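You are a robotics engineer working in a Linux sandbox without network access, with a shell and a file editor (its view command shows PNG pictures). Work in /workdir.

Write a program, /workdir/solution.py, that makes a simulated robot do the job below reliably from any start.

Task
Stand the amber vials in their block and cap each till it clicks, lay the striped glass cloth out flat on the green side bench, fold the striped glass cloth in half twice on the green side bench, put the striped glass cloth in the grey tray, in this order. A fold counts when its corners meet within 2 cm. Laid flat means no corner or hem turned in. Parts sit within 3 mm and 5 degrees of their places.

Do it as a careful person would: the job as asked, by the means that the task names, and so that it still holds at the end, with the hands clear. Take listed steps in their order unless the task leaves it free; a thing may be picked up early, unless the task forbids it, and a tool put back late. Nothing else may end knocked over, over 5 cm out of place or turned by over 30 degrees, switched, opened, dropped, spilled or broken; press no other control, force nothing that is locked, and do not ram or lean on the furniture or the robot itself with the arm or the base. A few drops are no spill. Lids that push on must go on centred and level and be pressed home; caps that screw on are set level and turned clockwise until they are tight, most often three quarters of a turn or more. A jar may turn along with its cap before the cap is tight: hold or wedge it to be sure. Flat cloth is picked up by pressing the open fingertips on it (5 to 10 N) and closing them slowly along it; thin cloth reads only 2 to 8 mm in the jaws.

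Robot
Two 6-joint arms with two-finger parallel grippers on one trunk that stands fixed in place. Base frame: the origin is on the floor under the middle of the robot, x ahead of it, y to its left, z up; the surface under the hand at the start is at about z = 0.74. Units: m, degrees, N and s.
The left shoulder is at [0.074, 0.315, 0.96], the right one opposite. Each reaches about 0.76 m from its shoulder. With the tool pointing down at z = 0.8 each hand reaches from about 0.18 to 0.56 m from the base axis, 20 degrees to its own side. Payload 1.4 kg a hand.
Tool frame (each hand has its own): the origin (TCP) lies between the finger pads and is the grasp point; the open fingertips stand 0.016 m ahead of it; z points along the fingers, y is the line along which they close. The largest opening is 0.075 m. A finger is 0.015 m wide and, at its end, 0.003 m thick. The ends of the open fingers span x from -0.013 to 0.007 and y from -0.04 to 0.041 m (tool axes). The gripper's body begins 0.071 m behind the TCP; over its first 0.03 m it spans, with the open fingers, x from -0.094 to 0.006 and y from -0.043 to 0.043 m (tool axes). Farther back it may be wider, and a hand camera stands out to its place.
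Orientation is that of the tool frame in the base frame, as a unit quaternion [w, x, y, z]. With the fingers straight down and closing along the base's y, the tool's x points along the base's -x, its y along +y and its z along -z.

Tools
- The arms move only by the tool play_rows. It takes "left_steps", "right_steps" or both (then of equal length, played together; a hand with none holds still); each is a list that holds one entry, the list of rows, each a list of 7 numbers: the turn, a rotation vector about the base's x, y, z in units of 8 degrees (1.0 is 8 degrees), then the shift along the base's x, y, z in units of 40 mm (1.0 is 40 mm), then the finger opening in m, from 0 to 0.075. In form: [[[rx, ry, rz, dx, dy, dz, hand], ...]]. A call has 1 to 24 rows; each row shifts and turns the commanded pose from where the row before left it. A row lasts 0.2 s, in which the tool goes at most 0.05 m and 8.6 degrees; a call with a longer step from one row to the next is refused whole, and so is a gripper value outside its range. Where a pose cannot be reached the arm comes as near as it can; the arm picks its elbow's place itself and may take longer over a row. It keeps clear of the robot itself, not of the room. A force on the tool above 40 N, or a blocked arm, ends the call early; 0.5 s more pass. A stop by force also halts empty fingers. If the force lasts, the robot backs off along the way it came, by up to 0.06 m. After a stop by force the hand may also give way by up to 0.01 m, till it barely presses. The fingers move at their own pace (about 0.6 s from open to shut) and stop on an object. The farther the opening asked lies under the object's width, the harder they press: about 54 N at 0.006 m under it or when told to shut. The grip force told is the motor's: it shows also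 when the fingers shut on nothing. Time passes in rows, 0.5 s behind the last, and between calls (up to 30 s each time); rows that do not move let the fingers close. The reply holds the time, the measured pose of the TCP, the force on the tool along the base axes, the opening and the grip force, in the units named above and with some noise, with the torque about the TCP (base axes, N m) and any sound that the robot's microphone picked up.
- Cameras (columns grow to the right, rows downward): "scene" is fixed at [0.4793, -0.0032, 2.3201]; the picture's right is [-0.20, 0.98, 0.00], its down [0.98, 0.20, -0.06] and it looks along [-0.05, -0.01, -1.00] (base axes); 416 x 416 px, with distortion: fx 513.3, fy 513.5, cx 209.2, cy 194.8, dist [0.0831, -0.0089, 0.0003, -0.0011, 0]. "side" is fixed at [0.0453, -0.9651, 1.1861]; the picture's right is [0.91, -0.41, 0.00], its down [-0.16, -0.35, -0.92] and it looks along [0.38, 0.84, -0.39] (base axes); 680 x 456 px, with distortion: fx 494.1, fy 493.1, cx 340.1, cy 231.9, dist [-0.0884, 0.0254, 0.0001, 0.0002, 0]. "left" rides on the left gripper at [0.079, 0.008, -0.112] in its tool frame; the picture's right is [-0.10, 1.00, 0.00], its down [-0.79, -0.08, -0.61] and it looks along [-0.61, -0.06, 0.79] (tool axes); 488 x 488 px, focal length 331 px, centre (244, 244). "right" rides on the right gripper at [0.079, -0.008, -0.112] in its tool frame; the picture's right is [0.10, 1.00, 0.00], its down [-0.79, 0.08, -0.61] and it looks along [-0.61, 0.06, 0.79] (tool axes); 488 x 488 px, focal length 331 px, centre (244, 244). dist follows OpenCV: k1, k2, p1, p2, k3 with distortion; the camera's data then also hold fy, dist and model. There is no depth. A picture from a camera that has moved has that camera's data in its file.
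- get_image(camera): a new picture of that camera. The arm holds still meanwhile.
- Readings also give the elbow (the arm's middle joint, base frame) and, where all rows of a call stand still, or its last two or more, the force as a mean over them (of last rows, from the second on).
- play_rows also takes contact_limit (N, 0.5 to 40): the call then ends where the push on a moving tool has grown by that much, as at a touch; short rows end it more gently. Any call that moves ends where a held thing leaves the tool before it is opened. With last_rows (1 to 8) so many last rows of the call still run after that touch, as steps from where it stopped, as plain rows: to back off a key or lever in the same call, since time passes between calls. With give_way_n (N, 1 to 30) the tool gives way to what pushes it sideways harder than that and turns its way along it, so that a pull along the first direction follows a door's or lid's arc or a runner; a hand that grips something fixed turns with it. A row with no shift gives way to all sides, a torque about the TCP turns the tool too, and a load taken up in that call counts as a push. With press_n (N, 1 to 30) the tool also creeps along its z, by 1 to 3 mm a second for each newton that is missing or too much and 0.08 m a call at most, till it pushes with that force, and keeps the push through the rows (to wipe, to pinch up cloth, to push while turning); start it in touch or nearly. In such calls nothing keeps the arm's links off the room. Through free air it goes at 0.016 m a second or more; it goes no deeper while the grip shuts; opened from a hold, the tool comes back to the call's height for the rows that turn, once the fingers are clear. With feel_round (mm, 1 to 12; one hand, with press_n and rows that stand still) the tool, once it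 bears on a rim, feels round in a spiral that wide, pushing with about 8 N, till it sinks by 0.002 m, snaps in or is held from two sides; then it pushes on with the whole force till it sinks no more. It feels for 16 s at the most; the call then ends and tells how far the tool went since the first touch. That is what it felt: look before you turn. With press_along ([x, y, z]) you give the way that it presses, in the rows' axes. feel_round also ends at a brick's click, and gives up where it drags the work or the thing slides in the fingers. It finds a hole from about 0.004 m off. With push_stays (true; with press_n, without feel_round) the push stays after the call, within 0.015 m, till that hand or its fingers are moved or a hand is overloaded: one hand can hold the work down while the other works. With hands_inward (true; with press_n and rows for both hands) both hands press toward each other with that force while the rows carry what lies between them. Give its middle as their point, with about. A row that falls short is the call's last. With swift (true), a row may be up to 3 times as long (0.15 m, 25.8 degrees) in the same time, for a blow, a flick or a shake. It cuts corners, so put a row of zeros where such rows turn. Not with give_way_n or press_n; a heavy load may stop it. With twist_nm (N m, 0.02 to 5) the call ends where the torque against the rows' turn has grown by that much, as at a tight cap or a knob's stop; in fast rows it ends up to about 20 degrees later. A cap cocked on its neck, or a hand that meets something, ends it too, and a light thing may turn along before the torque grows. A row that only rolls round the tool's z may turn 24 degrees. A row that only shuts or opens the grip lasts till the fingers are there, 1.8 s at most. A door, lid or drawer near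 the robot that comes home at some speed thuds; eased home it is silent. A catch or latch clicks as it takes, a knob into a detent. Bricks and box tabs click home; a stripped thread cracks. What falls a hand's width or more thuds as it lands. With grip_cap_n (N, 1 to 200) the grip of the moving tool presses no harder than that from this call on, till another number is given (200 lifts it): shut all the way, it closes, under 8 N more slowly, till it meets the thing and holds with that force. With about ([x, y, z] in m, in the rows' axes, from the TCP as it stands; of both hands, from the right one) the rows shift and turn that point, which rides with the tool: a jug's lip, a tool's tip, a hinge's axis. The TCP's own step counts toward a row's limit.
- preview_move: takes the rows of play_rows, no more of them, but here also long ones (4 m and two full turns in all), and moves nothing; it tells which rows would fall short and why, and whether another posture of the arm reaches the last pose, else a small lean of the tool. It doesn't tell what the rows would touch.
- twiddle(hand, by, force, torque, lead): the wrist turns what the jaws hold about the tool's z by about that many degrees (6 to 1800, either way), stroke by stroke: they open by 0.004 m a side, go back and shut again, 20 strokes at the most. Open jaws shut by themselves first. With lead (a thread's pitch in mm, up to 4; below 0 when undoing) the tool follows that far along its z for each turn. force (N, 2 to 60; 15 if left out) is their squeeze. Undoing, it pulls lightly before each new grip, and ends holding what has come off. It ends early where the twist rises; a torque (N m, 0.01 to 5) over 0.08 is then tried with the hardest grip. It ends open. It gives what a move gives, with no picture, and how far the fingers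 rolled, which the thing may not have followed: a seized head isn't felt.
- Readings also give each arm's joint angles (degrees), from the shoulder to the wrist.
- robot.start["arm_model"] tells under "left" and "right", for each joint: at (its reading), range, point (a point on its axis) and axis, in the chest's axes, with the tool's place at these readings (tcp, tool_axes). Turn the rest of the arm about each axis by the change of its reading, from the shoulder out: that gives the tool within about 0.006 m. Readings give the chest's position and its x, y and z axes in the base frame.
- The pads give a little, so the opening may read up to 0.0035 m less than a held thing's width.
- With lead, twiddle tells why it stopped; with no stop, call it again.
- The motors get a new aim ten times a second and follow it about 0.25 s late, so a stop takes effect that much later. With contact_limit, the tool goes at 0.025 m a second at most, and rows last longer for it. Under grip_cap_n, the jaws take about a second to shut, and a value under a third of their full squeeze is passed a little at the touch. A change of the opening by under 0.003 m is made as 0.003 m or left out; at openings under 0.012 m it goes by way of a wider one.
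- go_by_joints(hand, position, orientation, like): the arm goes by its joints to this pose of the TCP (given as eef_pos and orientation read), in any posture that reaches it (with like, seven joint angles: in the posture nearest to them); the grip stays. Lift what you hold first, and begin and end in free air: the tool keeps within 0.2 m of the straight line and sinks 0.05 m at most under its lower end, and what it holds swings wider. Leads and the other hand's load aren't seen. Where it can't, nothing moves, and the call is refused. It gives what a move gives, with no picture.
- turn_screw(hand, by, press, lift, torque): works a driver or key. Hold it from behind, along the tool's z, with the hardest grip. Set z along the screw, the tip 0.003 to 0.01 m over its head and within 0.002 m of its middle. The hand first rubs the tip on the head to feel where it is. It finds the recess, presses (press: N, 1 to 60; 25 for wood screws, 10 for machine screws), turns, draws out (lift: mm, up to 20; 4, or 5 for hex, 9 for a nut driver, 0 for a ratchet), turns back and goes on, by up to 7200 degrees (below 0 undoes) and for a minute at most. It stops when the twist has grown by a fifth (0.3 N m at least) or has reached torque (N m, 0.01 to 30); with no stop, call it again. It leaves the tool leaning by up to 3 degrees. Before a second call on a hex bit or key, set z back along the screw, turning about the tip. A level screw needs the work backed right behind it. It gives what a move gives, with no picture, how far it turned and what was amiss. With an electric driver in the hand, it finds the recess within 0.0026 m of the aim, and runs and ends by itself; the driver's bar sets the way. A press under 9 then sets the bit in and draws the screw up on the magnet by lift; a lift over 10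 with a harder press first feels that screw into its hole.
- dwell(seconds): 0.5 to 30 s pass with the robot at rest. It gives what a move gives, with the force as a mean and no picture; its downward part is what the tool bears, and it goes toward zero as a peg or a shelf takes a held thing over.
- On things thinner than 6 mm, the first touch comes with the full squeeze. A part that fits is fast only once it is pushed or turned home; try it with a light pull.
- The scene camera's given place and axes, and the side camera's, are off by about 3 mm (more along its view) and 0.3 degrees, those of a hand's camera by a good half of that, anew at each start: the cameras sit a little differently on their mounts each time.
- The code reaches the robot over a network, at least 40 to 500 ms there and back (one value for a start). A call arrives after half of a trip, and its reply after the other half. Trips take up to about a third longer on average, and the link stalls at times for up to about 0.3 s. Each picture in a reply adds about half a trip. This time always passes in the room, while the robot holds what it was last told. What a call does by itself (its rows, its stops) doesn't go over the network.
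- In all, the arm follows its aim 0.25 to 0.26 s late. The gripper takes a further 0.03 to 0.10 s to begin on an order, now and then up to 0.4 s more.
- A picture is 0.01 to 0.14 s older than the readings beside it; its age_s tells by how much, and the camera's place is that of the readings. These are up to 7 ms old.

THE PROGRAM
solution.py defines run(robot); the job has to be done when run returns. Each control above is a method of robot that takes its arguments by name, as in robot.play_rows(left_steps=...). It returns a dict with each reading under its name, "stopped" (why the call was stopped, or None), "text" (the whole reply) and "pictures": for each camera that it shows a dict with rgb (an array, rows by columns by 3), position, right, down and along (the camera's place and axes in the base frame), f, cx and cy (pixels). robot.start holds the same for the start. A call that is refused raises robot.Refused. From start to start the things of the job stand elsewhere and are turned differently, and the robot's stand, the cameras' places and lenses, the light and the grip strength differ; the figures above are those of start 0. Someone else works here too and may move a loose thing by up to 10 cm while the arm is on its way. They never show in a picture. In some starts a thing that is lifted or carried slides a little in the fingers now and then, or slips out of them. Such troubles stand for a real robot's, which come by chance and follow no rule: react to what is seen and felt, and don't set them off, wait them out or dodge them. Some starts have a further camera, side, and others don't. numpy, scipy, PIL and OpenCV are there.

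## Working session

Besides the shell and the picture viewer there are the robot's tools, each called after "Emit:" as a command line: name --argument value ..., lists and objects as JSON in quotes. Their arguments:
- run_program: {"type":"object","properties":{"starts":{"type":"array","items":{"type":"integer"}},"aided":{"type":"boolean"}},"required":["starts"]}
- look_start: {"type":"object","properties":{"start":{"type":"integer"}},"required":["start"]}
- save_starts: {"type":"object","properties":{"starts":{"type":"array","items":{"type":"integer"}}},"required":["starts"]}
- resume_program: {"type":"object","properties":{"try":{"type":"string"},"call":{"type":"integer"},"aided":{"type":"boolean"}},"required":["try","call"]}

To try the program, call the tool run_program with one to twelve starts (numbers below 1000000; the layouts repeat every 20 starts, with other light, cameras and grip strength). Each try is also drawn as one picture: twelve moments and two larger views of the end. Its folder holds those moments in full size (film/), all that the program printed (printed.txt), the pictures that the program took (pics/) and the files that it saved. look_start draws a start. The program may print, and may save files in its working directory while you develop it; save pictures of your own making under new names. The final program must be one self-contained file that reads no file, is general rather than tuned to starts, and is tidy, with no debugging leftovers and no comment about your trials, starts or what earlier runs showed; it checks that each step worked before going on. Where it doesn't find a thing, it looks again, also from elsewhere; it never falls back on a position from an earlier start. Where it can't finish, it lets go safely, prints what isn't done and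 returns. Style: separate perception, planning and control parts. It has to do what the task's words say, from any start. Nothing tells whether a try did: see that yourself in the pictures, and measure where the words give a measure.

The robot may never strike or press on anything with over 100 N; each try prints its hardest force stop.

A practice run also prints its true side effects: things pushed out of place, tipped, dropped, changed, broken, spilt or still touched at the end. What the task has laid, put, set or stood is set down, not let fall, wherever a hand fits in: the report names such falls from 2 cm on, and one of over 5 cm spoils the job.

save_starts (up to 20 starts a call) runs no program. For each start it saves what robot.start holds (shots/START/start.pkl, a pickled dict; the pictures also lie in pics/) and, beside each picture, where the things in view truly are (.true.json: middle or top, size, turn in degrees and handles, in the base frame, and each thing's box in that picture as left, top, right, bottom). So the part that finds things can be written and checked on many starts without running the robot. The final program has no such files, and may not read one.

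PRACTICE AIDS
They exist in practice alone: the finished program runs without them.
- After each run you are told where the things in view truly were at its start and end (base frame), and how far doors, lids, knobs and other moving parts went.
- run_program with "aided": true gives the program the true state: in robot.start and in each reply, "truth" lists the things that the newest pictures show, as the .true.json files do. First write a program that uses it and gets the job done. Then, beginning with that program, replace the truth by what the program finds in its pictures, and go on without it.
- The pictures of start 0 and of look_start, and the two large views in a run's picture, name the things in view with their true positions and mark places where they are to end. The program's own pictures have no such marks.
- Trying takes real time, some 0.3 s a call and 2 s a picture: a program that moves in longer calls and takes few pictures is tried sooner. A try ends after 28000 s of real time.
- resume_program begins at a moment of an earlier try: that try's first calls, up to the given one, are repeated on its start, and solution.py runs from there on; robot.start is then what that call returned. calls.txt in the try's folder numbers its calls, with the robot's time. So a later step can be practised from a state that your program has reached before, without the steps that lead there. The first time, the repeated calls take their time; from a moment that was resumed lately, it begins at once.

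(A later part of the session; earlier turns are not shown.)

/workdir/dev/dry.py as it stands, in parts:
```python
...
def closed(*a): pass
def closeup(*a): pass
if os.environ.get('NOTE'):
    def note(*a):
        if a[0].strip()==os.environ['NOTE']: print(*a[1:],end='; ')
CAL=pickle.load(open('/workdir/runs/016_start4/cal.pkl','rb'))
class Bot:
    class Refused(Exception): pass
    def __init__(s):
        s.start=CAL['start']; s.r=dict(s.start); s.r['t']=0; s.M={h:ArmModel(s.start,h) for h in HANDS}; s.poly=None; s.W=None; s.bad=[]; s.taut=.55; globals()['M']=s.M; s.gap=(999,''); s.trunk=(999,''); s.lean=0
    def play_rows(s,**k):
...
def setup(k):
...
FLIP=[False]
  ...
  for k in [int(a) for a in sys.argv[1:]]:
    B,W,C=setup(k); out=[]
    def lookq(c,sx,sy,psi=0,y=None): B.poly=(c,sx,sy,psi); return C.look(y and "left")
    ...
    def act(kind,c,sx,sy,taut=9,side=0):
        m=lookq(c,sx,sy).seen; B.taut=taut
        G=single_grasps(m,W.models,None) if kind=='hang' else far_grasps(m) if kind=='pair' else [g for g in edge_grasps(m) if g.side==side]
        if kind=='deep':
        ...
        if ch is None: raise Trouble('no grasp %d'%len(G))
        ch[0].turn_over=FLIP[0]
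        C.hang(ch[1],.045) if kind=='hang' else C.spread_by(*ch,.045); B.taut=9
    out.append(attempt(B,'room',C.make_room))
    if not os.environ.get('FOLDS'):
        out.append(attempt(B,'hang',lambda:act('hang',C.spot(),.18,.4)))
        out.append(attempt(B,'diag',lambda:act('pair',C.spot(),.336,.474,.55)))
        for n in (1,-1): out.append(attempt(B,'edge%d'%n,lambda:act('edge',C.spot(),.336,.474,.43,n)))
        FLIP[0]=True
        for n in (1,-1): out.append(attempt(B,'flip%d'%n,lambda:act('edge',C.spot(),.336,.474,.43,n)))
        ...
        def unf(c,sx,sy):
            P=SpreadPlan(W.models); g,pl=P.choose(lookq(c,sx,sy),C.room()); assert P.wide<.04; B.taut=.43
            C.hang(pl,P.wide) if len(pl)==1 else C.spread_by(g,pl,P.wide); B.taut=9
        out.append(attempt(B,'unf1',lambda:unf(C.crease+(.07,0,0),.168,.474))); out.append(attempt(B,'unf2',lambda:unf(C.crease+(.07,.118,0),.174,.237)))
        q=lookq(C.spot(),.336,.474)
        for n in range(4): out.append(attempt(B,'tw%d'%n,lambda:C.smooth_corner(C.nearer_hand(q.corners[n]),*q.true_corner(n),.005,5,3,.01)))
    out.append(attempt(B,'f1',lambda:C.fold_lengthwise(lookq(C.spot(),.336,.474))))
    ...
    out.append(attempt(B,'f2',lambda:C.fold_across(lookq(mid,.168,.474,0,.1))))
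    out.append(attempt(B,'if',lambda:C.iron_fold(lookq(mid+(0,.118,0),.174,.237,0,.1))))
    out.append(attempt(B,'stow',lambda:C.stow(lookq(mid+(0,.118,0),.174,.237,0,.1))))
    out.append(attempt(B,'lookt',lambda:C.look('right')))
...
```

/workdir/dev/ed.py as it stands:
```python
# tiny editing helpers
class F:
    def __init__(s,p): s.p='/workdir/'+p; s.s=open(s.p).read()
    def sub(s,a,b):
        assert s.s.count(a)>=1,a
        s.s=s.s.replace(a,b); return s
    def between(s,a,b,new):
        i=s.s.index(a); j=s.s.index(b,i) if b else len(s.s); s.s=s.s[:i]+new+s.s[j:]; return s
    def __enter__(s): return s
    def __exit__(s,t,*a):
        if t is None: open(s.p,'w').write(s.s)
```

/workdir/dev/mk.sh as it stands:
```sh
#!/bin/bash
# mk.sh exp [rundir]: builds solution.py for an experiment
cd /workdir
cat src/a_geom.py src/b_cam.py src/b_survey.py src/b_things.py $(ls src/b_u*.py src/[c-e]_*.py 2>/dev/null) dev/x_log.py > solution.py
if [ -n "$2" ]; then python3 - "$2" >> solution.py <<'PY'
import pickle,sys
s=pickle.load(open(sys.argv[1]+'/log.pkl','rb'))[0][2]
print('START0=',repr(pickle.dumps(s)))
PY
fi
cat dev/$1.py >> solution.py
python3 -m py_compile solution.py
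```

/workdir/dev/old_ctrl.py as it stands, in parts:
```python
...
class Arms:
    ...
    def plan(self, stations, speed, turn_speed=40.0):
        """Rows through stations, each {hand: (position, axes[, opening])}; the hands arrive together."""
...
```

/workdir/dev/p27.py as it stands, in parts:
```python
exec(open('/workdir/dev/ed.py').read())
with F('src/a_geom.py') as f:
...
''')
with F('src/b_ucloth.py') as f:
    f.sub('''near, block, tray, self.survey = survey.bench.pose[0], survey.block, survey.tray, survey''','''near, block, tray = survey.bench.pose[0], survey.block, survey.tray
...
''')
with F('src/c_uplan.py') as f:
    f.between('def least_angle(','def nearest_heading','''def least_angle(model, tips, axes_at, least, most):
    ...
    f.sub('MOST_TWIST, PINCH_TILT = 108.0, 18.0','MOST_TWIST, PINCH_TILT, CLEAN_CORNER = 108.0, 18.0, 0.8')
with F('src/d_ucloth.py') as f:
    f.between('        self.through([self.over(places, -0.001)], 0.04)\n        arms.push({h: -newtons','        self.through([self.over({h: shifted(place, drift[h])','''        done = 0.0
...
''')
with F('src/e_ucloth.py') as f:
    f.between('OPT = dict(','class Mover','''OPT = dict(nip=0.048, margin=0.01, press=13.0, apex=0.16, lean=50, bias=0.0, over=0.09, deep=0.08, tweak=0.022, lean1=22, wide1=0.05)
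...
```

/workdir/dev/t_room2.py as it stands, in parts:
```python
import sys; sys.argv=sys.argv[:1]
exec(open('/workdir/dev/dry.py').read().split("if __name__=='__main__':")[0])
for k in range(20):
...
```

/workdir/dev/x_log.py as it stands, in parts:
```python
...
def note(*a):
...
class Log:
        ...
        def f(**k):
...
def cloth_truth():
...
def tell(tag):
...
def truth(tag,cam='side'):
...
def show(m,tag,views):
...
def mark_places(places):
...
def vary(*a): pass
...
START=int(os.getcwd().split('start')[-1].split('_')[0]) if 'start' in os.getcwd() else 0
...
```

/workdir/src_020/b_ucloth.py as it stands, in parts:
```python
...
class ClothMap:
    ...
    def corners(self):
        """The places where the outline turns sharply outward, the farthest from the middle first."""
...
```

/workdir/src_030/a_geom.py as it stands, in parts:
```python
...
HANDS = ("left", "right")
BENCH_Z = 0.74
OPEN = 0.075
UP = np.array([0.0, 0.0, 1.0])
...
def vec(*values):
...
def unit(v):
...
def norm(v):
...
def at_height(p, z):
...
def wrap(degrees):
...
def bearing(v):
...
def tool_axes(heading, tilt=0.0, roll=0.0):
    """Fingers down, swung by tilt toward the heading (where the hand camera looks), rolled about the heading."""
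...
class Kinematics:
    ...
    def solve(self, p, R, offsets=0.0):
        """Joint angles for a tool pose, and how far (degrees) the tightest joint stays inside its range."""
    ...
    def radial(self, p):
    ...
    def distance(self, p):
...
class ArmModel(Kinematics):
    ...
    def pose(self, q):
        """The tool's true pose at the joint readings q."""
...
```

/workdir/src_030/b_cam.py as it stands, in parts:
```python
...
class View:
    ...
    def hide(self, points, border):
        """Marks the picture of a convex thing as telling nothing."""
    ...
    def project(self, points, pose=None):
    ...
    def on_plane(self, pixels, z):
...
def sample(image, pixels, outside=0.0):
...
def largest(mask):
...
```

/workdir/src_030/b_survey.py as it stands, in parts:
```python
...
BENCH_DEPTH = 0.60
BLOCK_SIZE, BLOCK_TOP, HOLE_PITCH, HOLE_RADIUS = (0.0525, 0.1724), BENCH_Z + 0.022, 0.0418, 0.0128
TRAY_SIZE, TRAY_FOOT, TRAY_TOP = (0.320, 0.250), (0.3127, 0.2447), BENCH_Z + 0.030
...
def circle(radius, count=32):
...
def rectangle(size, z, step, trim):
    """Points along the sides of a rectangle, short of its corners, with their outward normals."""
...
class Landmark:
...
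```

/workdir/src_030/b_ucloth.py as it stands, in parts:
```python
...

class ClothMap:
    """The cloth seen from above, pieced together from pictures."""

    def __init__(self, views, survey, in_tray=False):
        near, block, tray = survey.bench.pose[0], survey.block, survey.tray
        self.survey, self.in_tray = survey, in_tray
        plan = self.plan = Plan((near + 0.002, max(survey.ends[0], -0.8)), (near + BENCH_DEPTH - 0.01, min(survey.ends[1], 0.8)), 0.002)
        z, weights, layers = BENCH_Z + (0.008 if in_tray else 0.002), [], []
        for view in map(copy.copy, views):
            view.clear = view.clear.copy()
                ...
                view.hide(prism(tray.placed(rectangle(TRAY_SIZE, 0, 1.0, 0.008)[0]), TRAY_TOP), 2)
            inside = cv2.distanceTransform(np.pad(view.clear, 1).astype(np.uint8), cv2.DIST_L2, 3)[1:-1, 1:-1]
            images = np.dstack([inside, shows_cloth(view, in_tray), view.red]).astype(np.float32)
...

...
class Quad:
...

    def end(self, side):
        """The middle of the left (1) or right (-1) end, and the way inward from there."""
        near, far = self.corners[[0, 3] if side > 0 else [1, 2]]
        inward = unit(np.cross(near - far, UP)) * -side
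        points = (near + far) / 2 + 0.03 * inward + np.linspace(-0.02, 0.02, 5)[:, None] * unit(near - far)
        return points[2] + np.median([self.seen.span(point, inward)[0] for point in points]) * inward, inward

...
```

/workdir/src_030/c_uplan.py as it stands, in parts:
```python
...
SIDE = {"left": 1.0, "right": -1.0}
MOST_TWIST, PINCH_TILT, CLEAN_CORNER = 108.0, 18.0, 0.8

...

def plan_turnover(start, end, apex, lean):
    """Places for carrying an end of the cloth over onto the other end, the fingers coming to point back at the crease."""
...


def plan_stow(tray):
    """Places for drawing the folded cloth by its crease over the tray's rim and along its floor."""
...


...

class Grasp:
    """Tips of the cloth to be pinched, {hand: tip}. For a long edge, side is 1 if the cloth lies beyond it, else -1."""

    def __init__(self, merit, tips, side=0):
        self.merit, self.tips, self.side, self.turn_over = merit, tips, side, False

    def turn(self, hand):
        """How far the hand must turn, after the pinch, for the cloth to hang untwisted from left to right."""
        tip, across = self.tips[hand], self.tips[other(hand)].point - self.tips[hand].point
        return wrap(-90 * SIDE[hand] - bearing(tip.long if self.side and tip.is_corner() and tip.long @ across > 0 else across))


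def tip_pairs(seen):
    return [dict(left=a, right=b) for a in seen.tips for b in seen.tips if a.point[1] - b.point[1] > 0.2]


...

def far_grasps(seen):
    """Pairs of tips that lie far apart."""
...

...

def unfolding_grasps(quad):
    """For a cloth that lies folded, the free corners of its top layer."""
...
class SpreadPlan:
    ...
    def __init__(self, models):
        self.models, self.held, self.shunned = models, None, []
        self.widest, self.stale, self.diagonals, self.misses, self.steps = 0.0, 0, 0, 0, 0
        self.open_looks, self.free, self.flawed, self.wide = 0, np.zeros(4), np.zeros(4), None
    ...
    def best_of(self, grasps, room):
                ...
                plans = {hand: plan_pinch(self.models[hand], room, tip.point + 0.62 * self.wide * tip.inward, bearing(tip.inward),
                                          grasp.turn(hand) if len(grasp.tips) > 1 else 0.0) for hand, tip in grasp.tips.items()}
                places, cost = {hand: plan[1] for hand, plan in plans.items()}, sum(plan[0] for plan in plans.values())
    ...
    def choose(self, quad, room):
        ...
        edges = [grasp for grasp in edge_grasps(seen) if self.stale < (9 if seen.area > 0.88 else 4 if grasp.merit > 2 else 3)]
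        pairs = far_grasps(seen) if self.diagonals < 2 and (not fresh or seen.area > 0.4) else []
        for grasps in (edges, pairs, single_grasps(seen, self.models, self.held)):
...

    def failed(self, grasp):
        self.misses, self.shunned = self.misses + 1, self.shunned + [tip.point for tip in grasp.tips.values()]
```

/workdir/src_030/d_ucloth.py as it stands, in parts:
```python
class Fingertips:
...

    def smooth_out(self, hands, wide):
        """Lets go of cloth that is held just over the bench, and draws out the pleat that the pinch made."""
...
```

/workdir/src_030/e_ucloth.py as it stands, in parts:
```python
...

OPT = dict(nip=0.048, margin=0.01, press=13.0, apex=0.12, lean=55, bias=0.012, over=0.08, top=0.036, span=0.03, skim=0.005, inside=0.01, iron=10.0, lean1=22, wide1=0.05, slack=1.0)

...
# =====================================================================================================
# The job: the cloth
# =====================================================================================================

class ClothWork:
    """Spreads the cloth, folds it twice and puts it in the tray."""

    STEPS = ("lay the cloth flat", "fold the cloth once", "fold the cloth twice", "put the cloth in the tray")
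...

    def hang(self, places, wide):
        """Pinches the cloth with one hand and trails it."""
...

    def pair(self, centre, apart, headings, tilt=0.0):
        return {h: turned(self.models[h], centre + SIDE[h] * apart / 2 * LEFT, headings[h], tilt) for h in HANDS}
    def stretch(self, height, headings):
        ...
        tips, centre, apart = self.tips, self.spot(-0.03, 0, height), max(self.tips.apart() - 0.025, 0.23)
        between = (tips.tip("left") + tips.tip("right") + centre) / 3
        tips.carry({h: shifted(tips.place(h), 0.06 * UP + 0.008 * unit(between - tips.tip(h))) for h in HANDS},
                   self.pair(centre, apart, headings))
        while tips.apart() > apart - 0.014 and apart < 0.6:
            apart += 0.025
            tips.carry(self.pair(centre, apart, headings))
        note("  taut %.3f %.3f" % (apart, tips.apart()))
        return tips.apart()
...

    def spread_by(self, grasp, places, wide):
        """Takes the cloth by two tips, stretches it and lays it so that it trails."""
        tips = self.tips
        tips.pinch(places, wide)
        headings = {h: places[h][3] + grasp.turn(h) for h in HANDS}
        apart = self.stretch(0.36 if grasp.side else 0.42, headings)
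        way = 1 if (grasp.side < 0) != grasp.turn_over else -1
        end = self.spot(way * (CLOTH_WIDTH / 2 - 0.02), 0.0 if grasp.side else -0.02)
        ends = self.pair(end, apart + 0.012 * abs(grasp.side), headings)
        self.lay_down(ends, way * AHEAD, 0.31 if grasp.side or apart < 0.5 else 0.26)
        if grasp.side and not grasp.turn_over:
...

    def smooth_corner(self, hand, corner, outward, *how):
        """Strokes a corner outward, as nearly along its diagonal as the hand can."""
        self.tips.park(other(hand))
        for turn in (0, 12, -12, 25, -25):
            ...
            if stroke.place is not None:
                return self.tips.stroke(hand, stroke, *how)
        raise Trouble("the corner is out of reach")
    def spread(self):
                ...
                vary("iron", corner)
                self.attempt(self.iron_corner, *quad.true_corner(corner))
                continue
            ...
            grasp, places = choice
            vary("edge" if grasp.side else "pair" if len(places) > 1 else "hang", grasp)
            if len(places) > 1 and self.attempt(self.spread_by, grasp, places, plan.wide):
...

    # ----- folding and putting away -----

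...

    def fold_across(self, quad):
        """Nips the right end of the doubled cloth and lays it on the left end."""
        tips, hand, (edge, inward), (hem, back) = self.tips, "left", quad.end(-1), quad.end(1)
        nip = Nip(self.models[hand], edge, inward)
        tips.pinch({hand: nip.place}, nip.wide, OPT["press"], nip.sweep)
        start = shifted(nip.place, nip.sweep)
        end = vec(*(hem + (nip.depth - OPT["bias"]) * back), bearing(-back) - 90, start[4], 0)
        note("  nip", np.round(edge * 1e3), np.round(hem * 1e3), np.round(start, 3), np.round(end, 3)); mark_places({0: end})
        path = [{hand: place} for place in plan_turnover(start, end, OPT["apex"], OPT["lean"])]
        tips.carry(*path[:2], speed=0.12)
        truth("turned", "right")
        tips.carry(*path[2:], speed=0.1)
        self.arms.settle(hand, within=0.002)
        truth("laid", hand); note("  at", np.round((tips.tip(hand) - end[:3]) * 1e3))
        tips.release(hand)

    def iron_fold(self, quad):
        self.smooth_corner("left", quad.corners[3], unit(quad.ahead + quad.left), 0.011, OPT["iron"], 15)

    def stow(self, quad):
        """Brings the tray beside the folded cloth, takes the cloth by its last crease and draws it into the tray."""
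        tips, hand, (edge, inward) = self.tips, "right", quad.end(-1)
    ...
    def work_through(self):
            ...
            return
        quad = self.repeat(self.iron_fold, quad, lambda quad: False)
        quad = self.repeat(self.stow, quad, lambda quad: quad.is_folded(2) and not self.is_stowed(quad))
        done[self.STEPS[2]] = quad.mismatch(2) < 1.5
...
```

```bash
cd /workdir; cat dev/o1.txt dev/o2.txt; ls dev/heaps_* ; cat > /tmp/ed1.py <<'E'
exec(open('/workdir/dev/ed.py').read())
with F('src/b_ucloth.py') as f:
    f.sub('''class ClothMap:
''','''def without_landmarks(view, survey, hide_tray=True):
    """The picture with the block, the vials and the tray marked as telling nothing."""
    view = copy.copy(view)
    view.clear = view.clear.copy()
    hide_vials(view, survey.block)
    view.hide(prism(survey.block.placed(rectangle(BLOCK_SIZE, 0, 1.0, 0)[0]), BLOCK_TOP), 2)
    if hide_tray:
        view.hide(prism(survey.tray.placed(rectangle(TRAY_SIZE, 0, 1.0, 0.008)[0]), TRAY_TOP), 2)
    return view


def sight_of_tip(view, survey, spot):
    """Where the lowest tip of cloth that hangs over this spot seems to be, or None if it does not show against the bench."""
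    pixels = np.dstack(np.indices(view.clear.shape)[::-1])
    rays, (x, y, _) = view.rays(pixels), np.moveaxis(view.on_plane(pixels, BENCH_Z), -1, 0)
    points = view.position + rays * norm((spot - view.position)[:2]) / np.linalg.norm(rays[..., :2], axis=-1, keepdims=True)
    on_bench = (abs(x - survey.bench.pose[0] - BENCH_DEPTH / 2) < BENCH_DEPTH / 2 - 0.02) & (abs(y - np.mean(survey.ends)) < np.ptp(survey.ends) / 2 - 0.02)
    cloth = (shows_cloth(view, False) > 0.5) & on_bench & (without_landmarks(view, survey).clear > 0)
    points = points[largest(ndimage.binary_opening(cloth & (np.linalg.norm((points - spot)[..., :2], axis=-1) < 0.12), iterations=2))]
    if len(points) < 200 or np.ptp(points[:, 2]) < 0.025:
        return None
    return at_height(points[points[:, 2] < points[:, 2].min() + 0.03].mean(axis=0), points[:, 2].min())


def find_lowest_tip(views, survey, spot):
    """The lowest tip of the hanging cloth from two pictures, or None if they do not agree."""
    eyes, sights = np.array([view.position for view in views]), [sight_of_tip(view, survey, spot) for view in views]
    if any(sight is None for sight in sights):
        return None
    rays = sights - eyes
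    points = eyes + rays * np.linalg.solve(rays[:, :2].T * (1, -1), (eyes[1] - eyes[0])[:2])[:, None]
    note("  tip", np.round(points * 1e3).tolist())
    return points.mean(axis=0) if np.ptp(points[:, 2]) < 0.025 and norm((points[0] - spot)[:2]) < 0.13 else None


def edge_offset(view, point, inward):
    """How far inward of this point an edge of the cloth lies that runs across that way, or 0 if it does not show."""
    steps = np.arange(-0.035, 0.035, 0.0005)
    pixels = view.project(point + 0.004 * UP + steps[:, None] * inward + np.arange(-0.07, 0.07, 0.004)[:, None, None] * np.cross(inward, UP))
    cloth, clear = sample(shows_cloth(view, False), pixels) > 0.5, sample(view.clear, pixels) > 0.99
    edges = [steps[k] for k, line in zip(cloth.argmax(axis=1), clear) if k >= 6 and line[k - 6:k + 6].all()]
    note("  edges", np.round(np.array(edges) * 1e3).astype(int).tolist())
    return np.median(edges) if len(edges) > 5 else 0.0


class ClothMap:
''')
    f.sub('''        near, block, tray = survey.bench.pose[0], survey.block, survey.tray
        self.survey, self.in_tray = survey, in_tray
''','''        self.survey, self.in_tray, near = survey, in_tray, survey.bench.pose[0]
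''')
    f.between('''        for view in map(copy.copy, views):''','''            inside = cv2.distanceTransform''','''        for view in (without_landmarks(view, survey, not in_tray) for view in views):
''')
    f.sub('''    def end(self, side):
        """The middle of the left (1) or right (-1) end, and the way inward from there."""''','''    def end(self, side, ahead=0.0):
        """The point of the left (1) or right (-1) end so far ahead of its middle, and the way inward from there."""''')
    f.sub('''np.linspace(-0.02, 0.02, 5)[:, None] * unit(near - far)''','''(ahead + np.linspace(-0.02, 0.02, 5))[:, None] * unit(far - near)''')
with F('src/c_uplan.py') as f:
    f.between('def plan_turnover','def plan_stow','''def plan_turnover(start, end):
    """Places for carrying an end of the cloth over onto the other end, the fingers coming to point back at the crease."""
    return [start + share * (end - start) + (0, 0, height, 0, 0, -lean) for share, height, lean in OPT["path"]]


def plan_catch(hand, tip):
    """Places before and round the lowest tip of hanging cloth, for a hand that comes level from its own side."""
    heading = -90 * SIDE[hand]
    return [vec(*(tip + OPT["rise"] * UP + depth * tool_axes(heading, CATCH_TILT)[:, 2]), heading, CATCH_TILT, 0) for depth in (-0.07, OPT["depth"])]


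''')
    f.sub("MOST_TWIST, PINCH_TILT, CLEAN_CORNER = 108.0, 18.0, 0.8","MOST_TWIST, PINCH_TILT, CATCH_TILT, CLEAN_CORNER = 108.0, 18.0, 70.0, 0.8")
    f.between('''class Grasp:''','def tip_pairs','''class Grasp:
    """Tips of the cloth to be pinched, {hand: tip}. For a long edge, side is 1 if the cloth lies beyond it, else -1."""

    def __init__(self, merit, tips, side=0):
        self.merit, self.tips, self.side = merit, tips, side

    def turn(self, hand):
        """How far the hand must turn, after the pinch, for the cloth to hang untwisted toward the other hand."""
        tip = self.tips[hand]
        across = self.tips[other(hand)].point - tip.point if self.side else tip.inward
        return wrap(-90 * SIDE[hand] - bearing(tip.long if self.side and tip.is_corner() and tip.long @ across > 0 else across))


''')
    f.between('def far_grasps','def unfolding_grasps','''def single_grasps(seen, models):
    """Single tips: corners first, then those that stick out far."""
    middle = seen.cells.mean(axis=0)
    return [Grasp(3 * norm(tip.point - middle) + 2 * max(tip.match, 0), {hand: tip})
            for tip in seen.tips for hand in [min(HANDS, key=lambda hand: models[hand].distance(tip.point))]]


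''')
    f.sub('''        self.models, self.held, self.shunned = models, None, []
        self.widest, self.stale, self.diagonals, self.misses, self.steps = 0.0, 0, 0, 0, 0''','''        self.models, self.shunned = models, []
        self.widest, self.stale, self.misses, self.steps = 0.0, 0, 0, 0''')
    f.sub("grasp.turn(hand) if len(grasp.tips) > 1 else 0.0)","grasp.turn(hand))")
    f.between("        pairs = far_grasps(seen)","    def failed",'''        for grasps in (edges, single_grasps(seen, self.models), handy_grasps(seen, self.models)):
            choice = choice or self.best_of(grasps, room)
        return choice

    def worked(self, grasp):
        self.widest, self.misses, self.shunned, self.free = self.widest * abs(grasp.side), 0, [], vec(-1, -1, 1, 1) * grasp.side > 0

''')
with F('src/d_ucloth.py') as f:
    f.sub('''    def smooth_out(''','''    def catch(self, hand, before, place):
        """Takes hanging cloth at a place, coming from the one before. Tells whether it did, and goes back if not."""
        self.through([{hand: (*exact_pose(before), OPEN)}], 0.15)
        self.through([{hand: exact_pose(place)}], 0.08)
        self.arms.settle(hand, within=0.004, tries=1)
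        truth("round", hand)
        self.arms.hold({hand: 0.0}, rows=5)
        self.angles[hand] = place[3:]
        note("  caught", self.arms.opening(hand), np.round((self.tip(hand) - place[:3]) * 1e3), "apart %.3f" % self.apart())
        truth("shut", hand)
        if not self.holds(hand):
            self.arms.hold({hand: OPEN}, rows=2)
            self.through([{hand: exact_pose(before)}], 0.15)
        return self.holds(hand)

    def smooth_out(''')
with F('src/e_ucloth.py') as f:
    f.sub('apex=0.12, lean=55, bias=0.012,','path=((.25, .076, 25), (.5, .12, 60), (.72, .1, 85), (.92, .045, 62), (1, .011, 55)), ahead=0.02, rise=0.012, depth=0.02, full=0.5, bias=0.007,')
    f.sub('''# The job: the cloth
# =====================================================================================================
''','''# The job: the cloth
# =====================================================================================================

HANG_SPOT, HANG_HEIGHT, TIP_HEIGHT = vec(0.45, 0.0, BENCH_Z), 0.67, 0.11

''')
    f.between('''    def hang(self, places, wide):''','''    def pair(''','''    def catch_lowest(self, hand, heading):
        """Lets the cloth hang from the other hand, which has this heading, and takes its lowest tip."""
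        tips, model, holder, height = self.tips, self.models[hand], other(hand), HANG_HEIGHT
        for _ in range(6):
            tips.carry({holder: turned(self.models[holder], HANG_SPOT + height * UP, heading)})
            views = []
            for turn in (45, 90):
                tips.go({hand: gaze(model, HANG_SPOT + TIP_HEIGHT * UP, 0.34, -turn * SIDE[hand] - model.radial(HANG_SPOT), 40)})
                self.arms.hold({hand: OPEN}, rows=4)
                views.append(self.arms.picture(hand)); hanging(views[-1], self.survey, HANG_SPOT)
            tip = find_lowest_tip(views, self.survey, HANG_SPOT)
            if tip is None:
                height = height - 0.11 if height > 0.4 else HANG_HEIGHT
            elif tip[2] < BENCH_Z + TIP_HEIGHT - 0.035 and height < HANG_HEIGHT:
                height = min(height + BENCH_Z + TIP_HEIGHT - tip[2], HANG_HEIGHT)
            else:
                vary("catch", None)
                if tips.catch(hand, *plan_catch(hand, at_height(tip, max(tip[2], BENCH_Z + 0.06)))):
                    return
        raise Trouble("the hanging cloth was not caught")

    def hang(self, grasp, places, wide):
        """Pinches the cloth, passes it from hand to hand by its lowest tip till two opposite corners are held, and lays it."""
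        tips, (holder,) = self.tips, places
        headings = {holder: places[holder][3] + grasp.turn(holder)}
        tips.park(other(holder))
        tips.pinch(places, wide + 0.005)
        tips.carry({holder: vec(*at_height(tips.tip(holder), BENCH_Z + 0.3), places[holder][3], 0, 0)})
        for passes_left in (3, 2, 1, 0):
            hand = other(holder)
            self.catch_lowest(hand, headings[holder])
            headings[hand], length = -90 * SIDE[hand], tips.apart()
            if length > OPT["full"] or not passes_left:
                break
            ends = self.pair(HANG_SPOT + 0.6 * UP, 0.24, headings)
            ends[holder][2] -= np.sqrt(max((length - 0.03) ** 2 - 0.24 ** 2, 0))
            tips.carry(self.pair(HANG_SPOT + 0.42 * UP, max(length - 0.03, 0.24), headings), ends)
            tips.release(holder)
            tips.park(holder)
            holder = hand
        apart = self.stretch(0.42, headings)
        truth("stretched", "side")
        self.lay_down(self.pair(self.spot(0.02 - CLOTH_WIDTH / 2, -0.02), apart, headings), -AHEAD, 0.31 if apart < 0.5 else 0.26)
        tips.release(*HANDS)

''')
    f.between('''        between = (tips.tip("left")''','''        while tips.apart()''','''        tips.carry(self.pair(centre, apart, headings))
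''')
    f.between('''    def spread_by(''','''    def smooth_corner''','''    def spread_by(self, grasp, places, wide):
        """Takes the cloth by the ends of a long edge, stretches it and lays it so that it trails."""
        tips, headings = self.tips, {h: places[h][3] + grasp.turn(h) for h in HANDS}
        tips.pinch(places, wide)
        tips.carry({h: shifted(tips.place(h), 0.06 * UP + 0.008 * unit(tips.tip(other(h)) - tips.tip(h))) for h in HANDS})
        apart = self.stretch(0.36, headings)
        self.lay_down(self.pair(self.spot(grasp.side * (0.02 - CLOTH_WIDTH / 2)), apart + 0.012, headings), -grasp.side * AHEAD, 0.31)
        tips.smooth_out(HANDS, wide)

''')
    f.sub('''                self.attempt(self.iron_corner, *quad.true_corner(corner))''','''                self.attempt(self.smooth_corner, *quad.true_corner(corner))''')
    f.sub('''    def smooth_corner(self, hand, corner, outward, *how):
        """Strokes a corner outward, as nearly along its diagonal as the hand can."""
''','''    def smooth_corner(self, corner, outward):
        """Strokes a corner outward, as nearly along its diagonal as the hand can."""
        hand = self.nearer_hand(corner)
''')
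    f.sub("self.tips.stroke(hand, stroke, *how)","self.tips.stroke(hand, stroke, 0.004, 7, 4, 0.016)")
    f.between('''            vary("edge" if grasp.side''','''    # ----- folding and''','''            vary("edge" if grasp.side else "hang", grasp)
            if self.attempt(self.spread_by if grasp.side else self.hang, grasp, places, plan.wide):
                plan.worked(grasp)
            else:
                plan.failed(grasp)

''')
    f.between('''    def fold_across(''','''    def stow(''','''    def fold_across(self, quad):
        """Nips the right end of the doubled cloth and lays it on the left end, looking on the way where that has got to."""
        tips, hand, (edge, inward), (hem, back) = self.tips, "left", quad.end(-1, OPT["ahead"]), quad.end(1, OPT["ahead"])
        nip = Nip(self.models[hand], edge, inward)
        tips.pinch({hand: nip.place}, nip.wide, OPT["press"], nip.sweep)
        start = shifted(nip.place, nip.sweep)
        end = vec(*(hem + (nip.depth - OPT["bias"]) * back), bearing(-back) - 90, start[4], 0)
        note("  nip", np.round(edge * 1e3), np.round(hem * 1e3), np.round(start, 3), np.round(end, 3)); mark_places({0: end})
        *path, last = plan_turnover(start, end)
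        tips.carry(*[{hand: place} for place in path[:3]], speed=0.12)
        truth("turned", hand)
        tips.carry(*[{hand: place} for place in path[3:]], speed=0.1)
        self.arms.settle(hand, within=0.002)
        offset = edge_offset(self.arms.picture(hand), hem, back)
        truth("over", hand); note("  offset %.1f" % (offset * 1e3))
        tips.carry({hand: shifted(last, offset * back)}, speed=0.1)
        self.arms.settle(hand, within=0.002)
        truth("laid", hand); note("  at", np.round((tips.tip(hand) - end[:3] - offset * back) * 1e3))
        tips.release(hand)

''')
    f.sub('''        quad = self.repeat(self.iron_fold, quad, lambda quad: False)
''','')
with F('dev/x_log.py') as f:
    f.s+='''
def hanging(view,survey,spot):
    im=view.rgb[:,:,::-1].copy(); T,c=cloth_truth(); s=sight_of_tip(view,survey,spot); P=lambda p:tuple(np.clip(view.project(p),-99,999).astype(int).tolist())
    for k,p in enumerate([] if T is None else T): cv2.circle(im,P(p),7,(0,255,255) if k in(1,2) else (255,0,255),1)
    if s is not None: cv2.drawMarker(im,P(s),(255,80,0),0,14)
    cv2.imwrite('h%04d.jpg'%_R[0].n,im); tell('hanging')
'''
E
python3 /tmp/ed1.py; grep -n "turn_over\|far_grasps\|self.held\|iron" src/*.py | grep -v e_job
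```

```text
src/e_ucloth.py:7:OPT = dict(nip=0.048, margin=0.01, press=13.0, path=((.25, .076, 25), (.5, .12, 60), (.72, .1, 85), (.92, .045, 62), (1, .011, 55)), ahead=0.02, rise=0.012, depth=0.02, full=0.5, bias=0.007, over=0.08, top=0.036, span=0.03, skim=0.005, inside=0.01, iron=10.0, lean1=22, wide1=0.05, slack=1.0)
src/e_ucloth.py:290:                vary("iron", corner)ls: cannot access 'dev/heaps_*': No such file or directory
```

```bash
cd /workdir; cat > dev/e31.py <<'E'
import traceback
RNG=np.random.default_rng(START)
class Late(Exception): pass
def now(): return [l[2]['t'] for l in _R[0].log if l[2].get('t') is not None][-1]
LIMIT=[1700]
PA=((.25,.076,14),(.5,.12,28),(.75,.08,41),(.92,.042,51),(1,.011,55)); PB=OPT['path']
def vary(tag,g):
    if tag=='fold_across':
        a,p=[(0.,PB),(.018,PB),(.034,PB),(.03,PA)][RNG.integers(4)]; OPT.update(ahead=a,path=p); return note('FOLD 2',a,'B' if p is PB else 'A')
    if tag in ('fold_lengthwise','stow'): return note({'stow':'STOW'}.get(tag,'FOLD 1'))
    if tag=='catch':
        OPT.update(rise=float(RNG.choice([.008,.018])),depth=float(RNG.choice([.015,.028]))); return note('CATCH',OPT['rise'],OPT['depth'])
    if now()>LIMIT[0]: raise Late()
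    if tag=='iron': return note('IRON',g)
    note('V',tag,dict(side=int(g.side),merit=round(float(g.merit),1),m=[round(float(t.match),2) for t in g.tips.values()]))
def tell_quad(q): note('Q %.2f'%q.seen.area,np.round(q.sides*1e3),np.round(q.matches,2),'%.0f %.0f'%(q.bulge*1e3,q.dent*1e3),'flat' if q.is_flat(.8) else '')
_done=SpreadPlan.is_done
def is_done(self,quad):
    _done(self,quad); return quad.is_flat(np.interp(self.open_looks,(1,3,5),(.75,.6,.2)))
SpreadPlan.is_done=is_done
_find=find_lowest_tip
def find_lowest_tip(views,survey,spot):
    tip=_find(views,survey,spot); T=cloth_truth()[0]
    if T is not None:
        low=T[T[:,2].argmin()]; note('  lowest',int(T[:,2].argmin()),np.round(low*1e3),'error',None if tip is None else np.round((tip-low)*1e3))
        if (tip is None or norm(tip-low)>.045) and low[2]<BENCH_Z+.16: note('  USING TRUTH'); return low
    return tip
_good=ClothWork.is_good
def is_good(self,quad,times):
    ok=_good(self,quad,times); T=cloth_truth()[0]
    return ok and (times==1 or T is None or max(norm(a-b) for a in T for b in T)<.026)
ClothWork.is_good=is_good
def go(R):
    W=Workplace(R); W.calibrate()
    C=ClothWork(W); C.block.home=W.survey.block.pose; C.TIME_ALLOWED=1e5; OPT['slack']=4.0; LIMIT[0]=now()+560; crashes=0
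    try:
        while now()<LIMIT[0]-150:
            note('CYCLE',now())
            try: C.attempt(C.work_through)
            except Late: raise
            except Exception:
                note('CRASH',traceback.format_exc()); crashes+=1
                if crashes>3: break
                C.let_go()
            note('DONE',[int(v) for v in C.done.values()])
    except Late: pass
E
python3 - <<'E'
exec(open('/workdir/dev/ed.py').read())
with F('dev/dry.py') as f:
    f.sub("def closeup(*a): pass\n","def closeup(*a): pass\ndef hanging(*a): pass\nLENGTHS=[]\ndef find_lowest_tip(views,survey,spot):\n    C=CC[0]; h=max(HANDS,key=lambda h:C.tips.tip(h)[2]); tip=C.tips.tip(h)-LENGTHS[0]*UP+(.03,-.03,0)\n    if tip[2]>BENCH_Z+.17: return None\n    LENGTHS.pop(0); return tip\nCC=[0]\n")
    f.sub("B,W,C=setup(k); out=[]","B,W,C=setup(k); out=[]; CC[0]=C")
    f.sub("G=single_grasps(m,W.models,None) if kind=='hang' else far_grasps(m) if kind=='pair' else","G=single_grasps(m,W.models) if kind=='hang' else")
    f.sub("        ch[0].turn_over=FLIP[0]\n        C.hang(ch[1],.045) if","        LENGTHS[:]=[.33,.48,.555]\n        C.hang(*ch,.045) if")
    f.between("        out.append(attempt(B,'hang'","        for n in (1,-1): out.append(attempt(B,'edge","        for y in (.1,-.1): out.append(attempt(B,'hang',lambda:act('hang',C.spot(y,y),.18,.25,.55)))\n")
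    f.between("        FLIP[0]=True","        def unf","")
    f.sub("B.taut=.43\n            C.hang(pl,P.wide)","B.taut=.43 if len(pl)>1 else .55; LENGTHS[:]=[.555]\n            C.hang(g,pl,P.wide)")
    f.sub("C.smooth_corner(C.nearer_hand(q.corners[n]),*q.true_corner(n),.005,5,3,.01)","C.smooth_corner(*q.true_corner(n))")
    f.between("    out.append(attempt(B,'if'","    out.append(attempt(B,'stow'","")
E
python3 dev/dry.py 18 10; ls dev/heaps_*; cat dev/o1.txt dev/o2.txt
```

```text
18 edge 0.29 mid 0.02  room 33s g352 t258 l20 | hang 108s g34 t248 l94 e C.spread_by(*ch,.045); B.taut=9
    ~~~~~~^^^^^^^^^^
  File "/workdir/src/e_ucloth.py", line 223, in hang
    self.catch_lowest(hand, headings[holder])
    ~~~~~~~~~~~~~~~~~^^^^^^^^^^^^^^^^^^^^^^^^
  File "/workdir/src/e_ucloth.py", line 203, in catch_lowest
    tip = find_lowest_tip(views, self.survey, HANG_SPOT)
  File "/workdir/dev/dry.py", line 15, in find_lowest_tip
    C=CC[0]; h=max(HANDS,key=lambda h:C.tips.tip(h)[2]); tip=C.tips.tip(h)-LENGTHS[0]*UP+(.03,-.03,0)
                                                                           ~~~~~~~^^^
IndexError: list index out of range
| hang 145s g41 t191@look150/view136:4/16 l94 | edge1 45s g176 t309 l69 | edge-1 44s g182 t218 l32 | unf1 50s g183 t218 l37 | unf2 63s g219 t254 l84 | tw0 15s g269 t336 l16 | tw1 16s g412 t325 l8 | tw2 15s g422 t327 l29 | tw3 18s g466 t405 l29 | f1 33s g218 t263 l33 | f2 34s g193 t211 l85 | stow 51s g192 t205 l59 | lookt 14s g360 t281 l24 | back 35s g380 t294 l21 
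10 edge 0.19 mid 0.08  room 21s g352 t258 l36 | hang 143s g43 t228 l94 | hang 107s g38 t226 l94 e C.spread_by(*ch,.045); B.taut=9
    ~~~~~~^^^^^^^^^^
  File "/workdir/src/e_ucloth.py", line 223, in hang
    self.catch_lowest(hand, headings[holder])
    ~~~~~~~~~~~~~~~~~^^^^^^^^^^^^^^^^^^^^^^^^
  File "/workdir/src/e_ucloth.py", line 203, in catch_lowest
    tip = find_lowest_tip(views, self.survey, HANG_SPOT)
  File "/workdir/dev/dry.py", line 15, in find_lowest_tip
    C=CC[0]; h=max(HANDS,key=lambda h:C.tips.tip(h)[2]); tip=C.tips.tip(h)-LENGTHS[0]*UP+(.03,-.03,0)
                                                                           ~~~~~~~^^^
IndexError: list index out of range
| edge1 47s g133 t186@look150/view136:6/16 l87 | edge-1 43s g199 t202 l27 | unf1 41s g190 t202 l32 | unf2 59s g217 t224 l84 | tw0 15s g267 t324 l15 | tw1 15s g366 t275 l8 | tw2 15s g389 t277 l23 | tw3 18s g437 t395 l23 | f1 33s g216 t227 l30 | f2 35s g176 t189@look150/view136:6/7 l84 | stow 50s g176 t187@stow341:0/12 l57 | lookt 14s g351 t259 l24 | back 36s g335 t257 l36 ls: cannot access 'dev/heaps_*': No such file or directory
```

```bash
cd /workdir; dev/mk.sh e31
```

```text
(no output)
```

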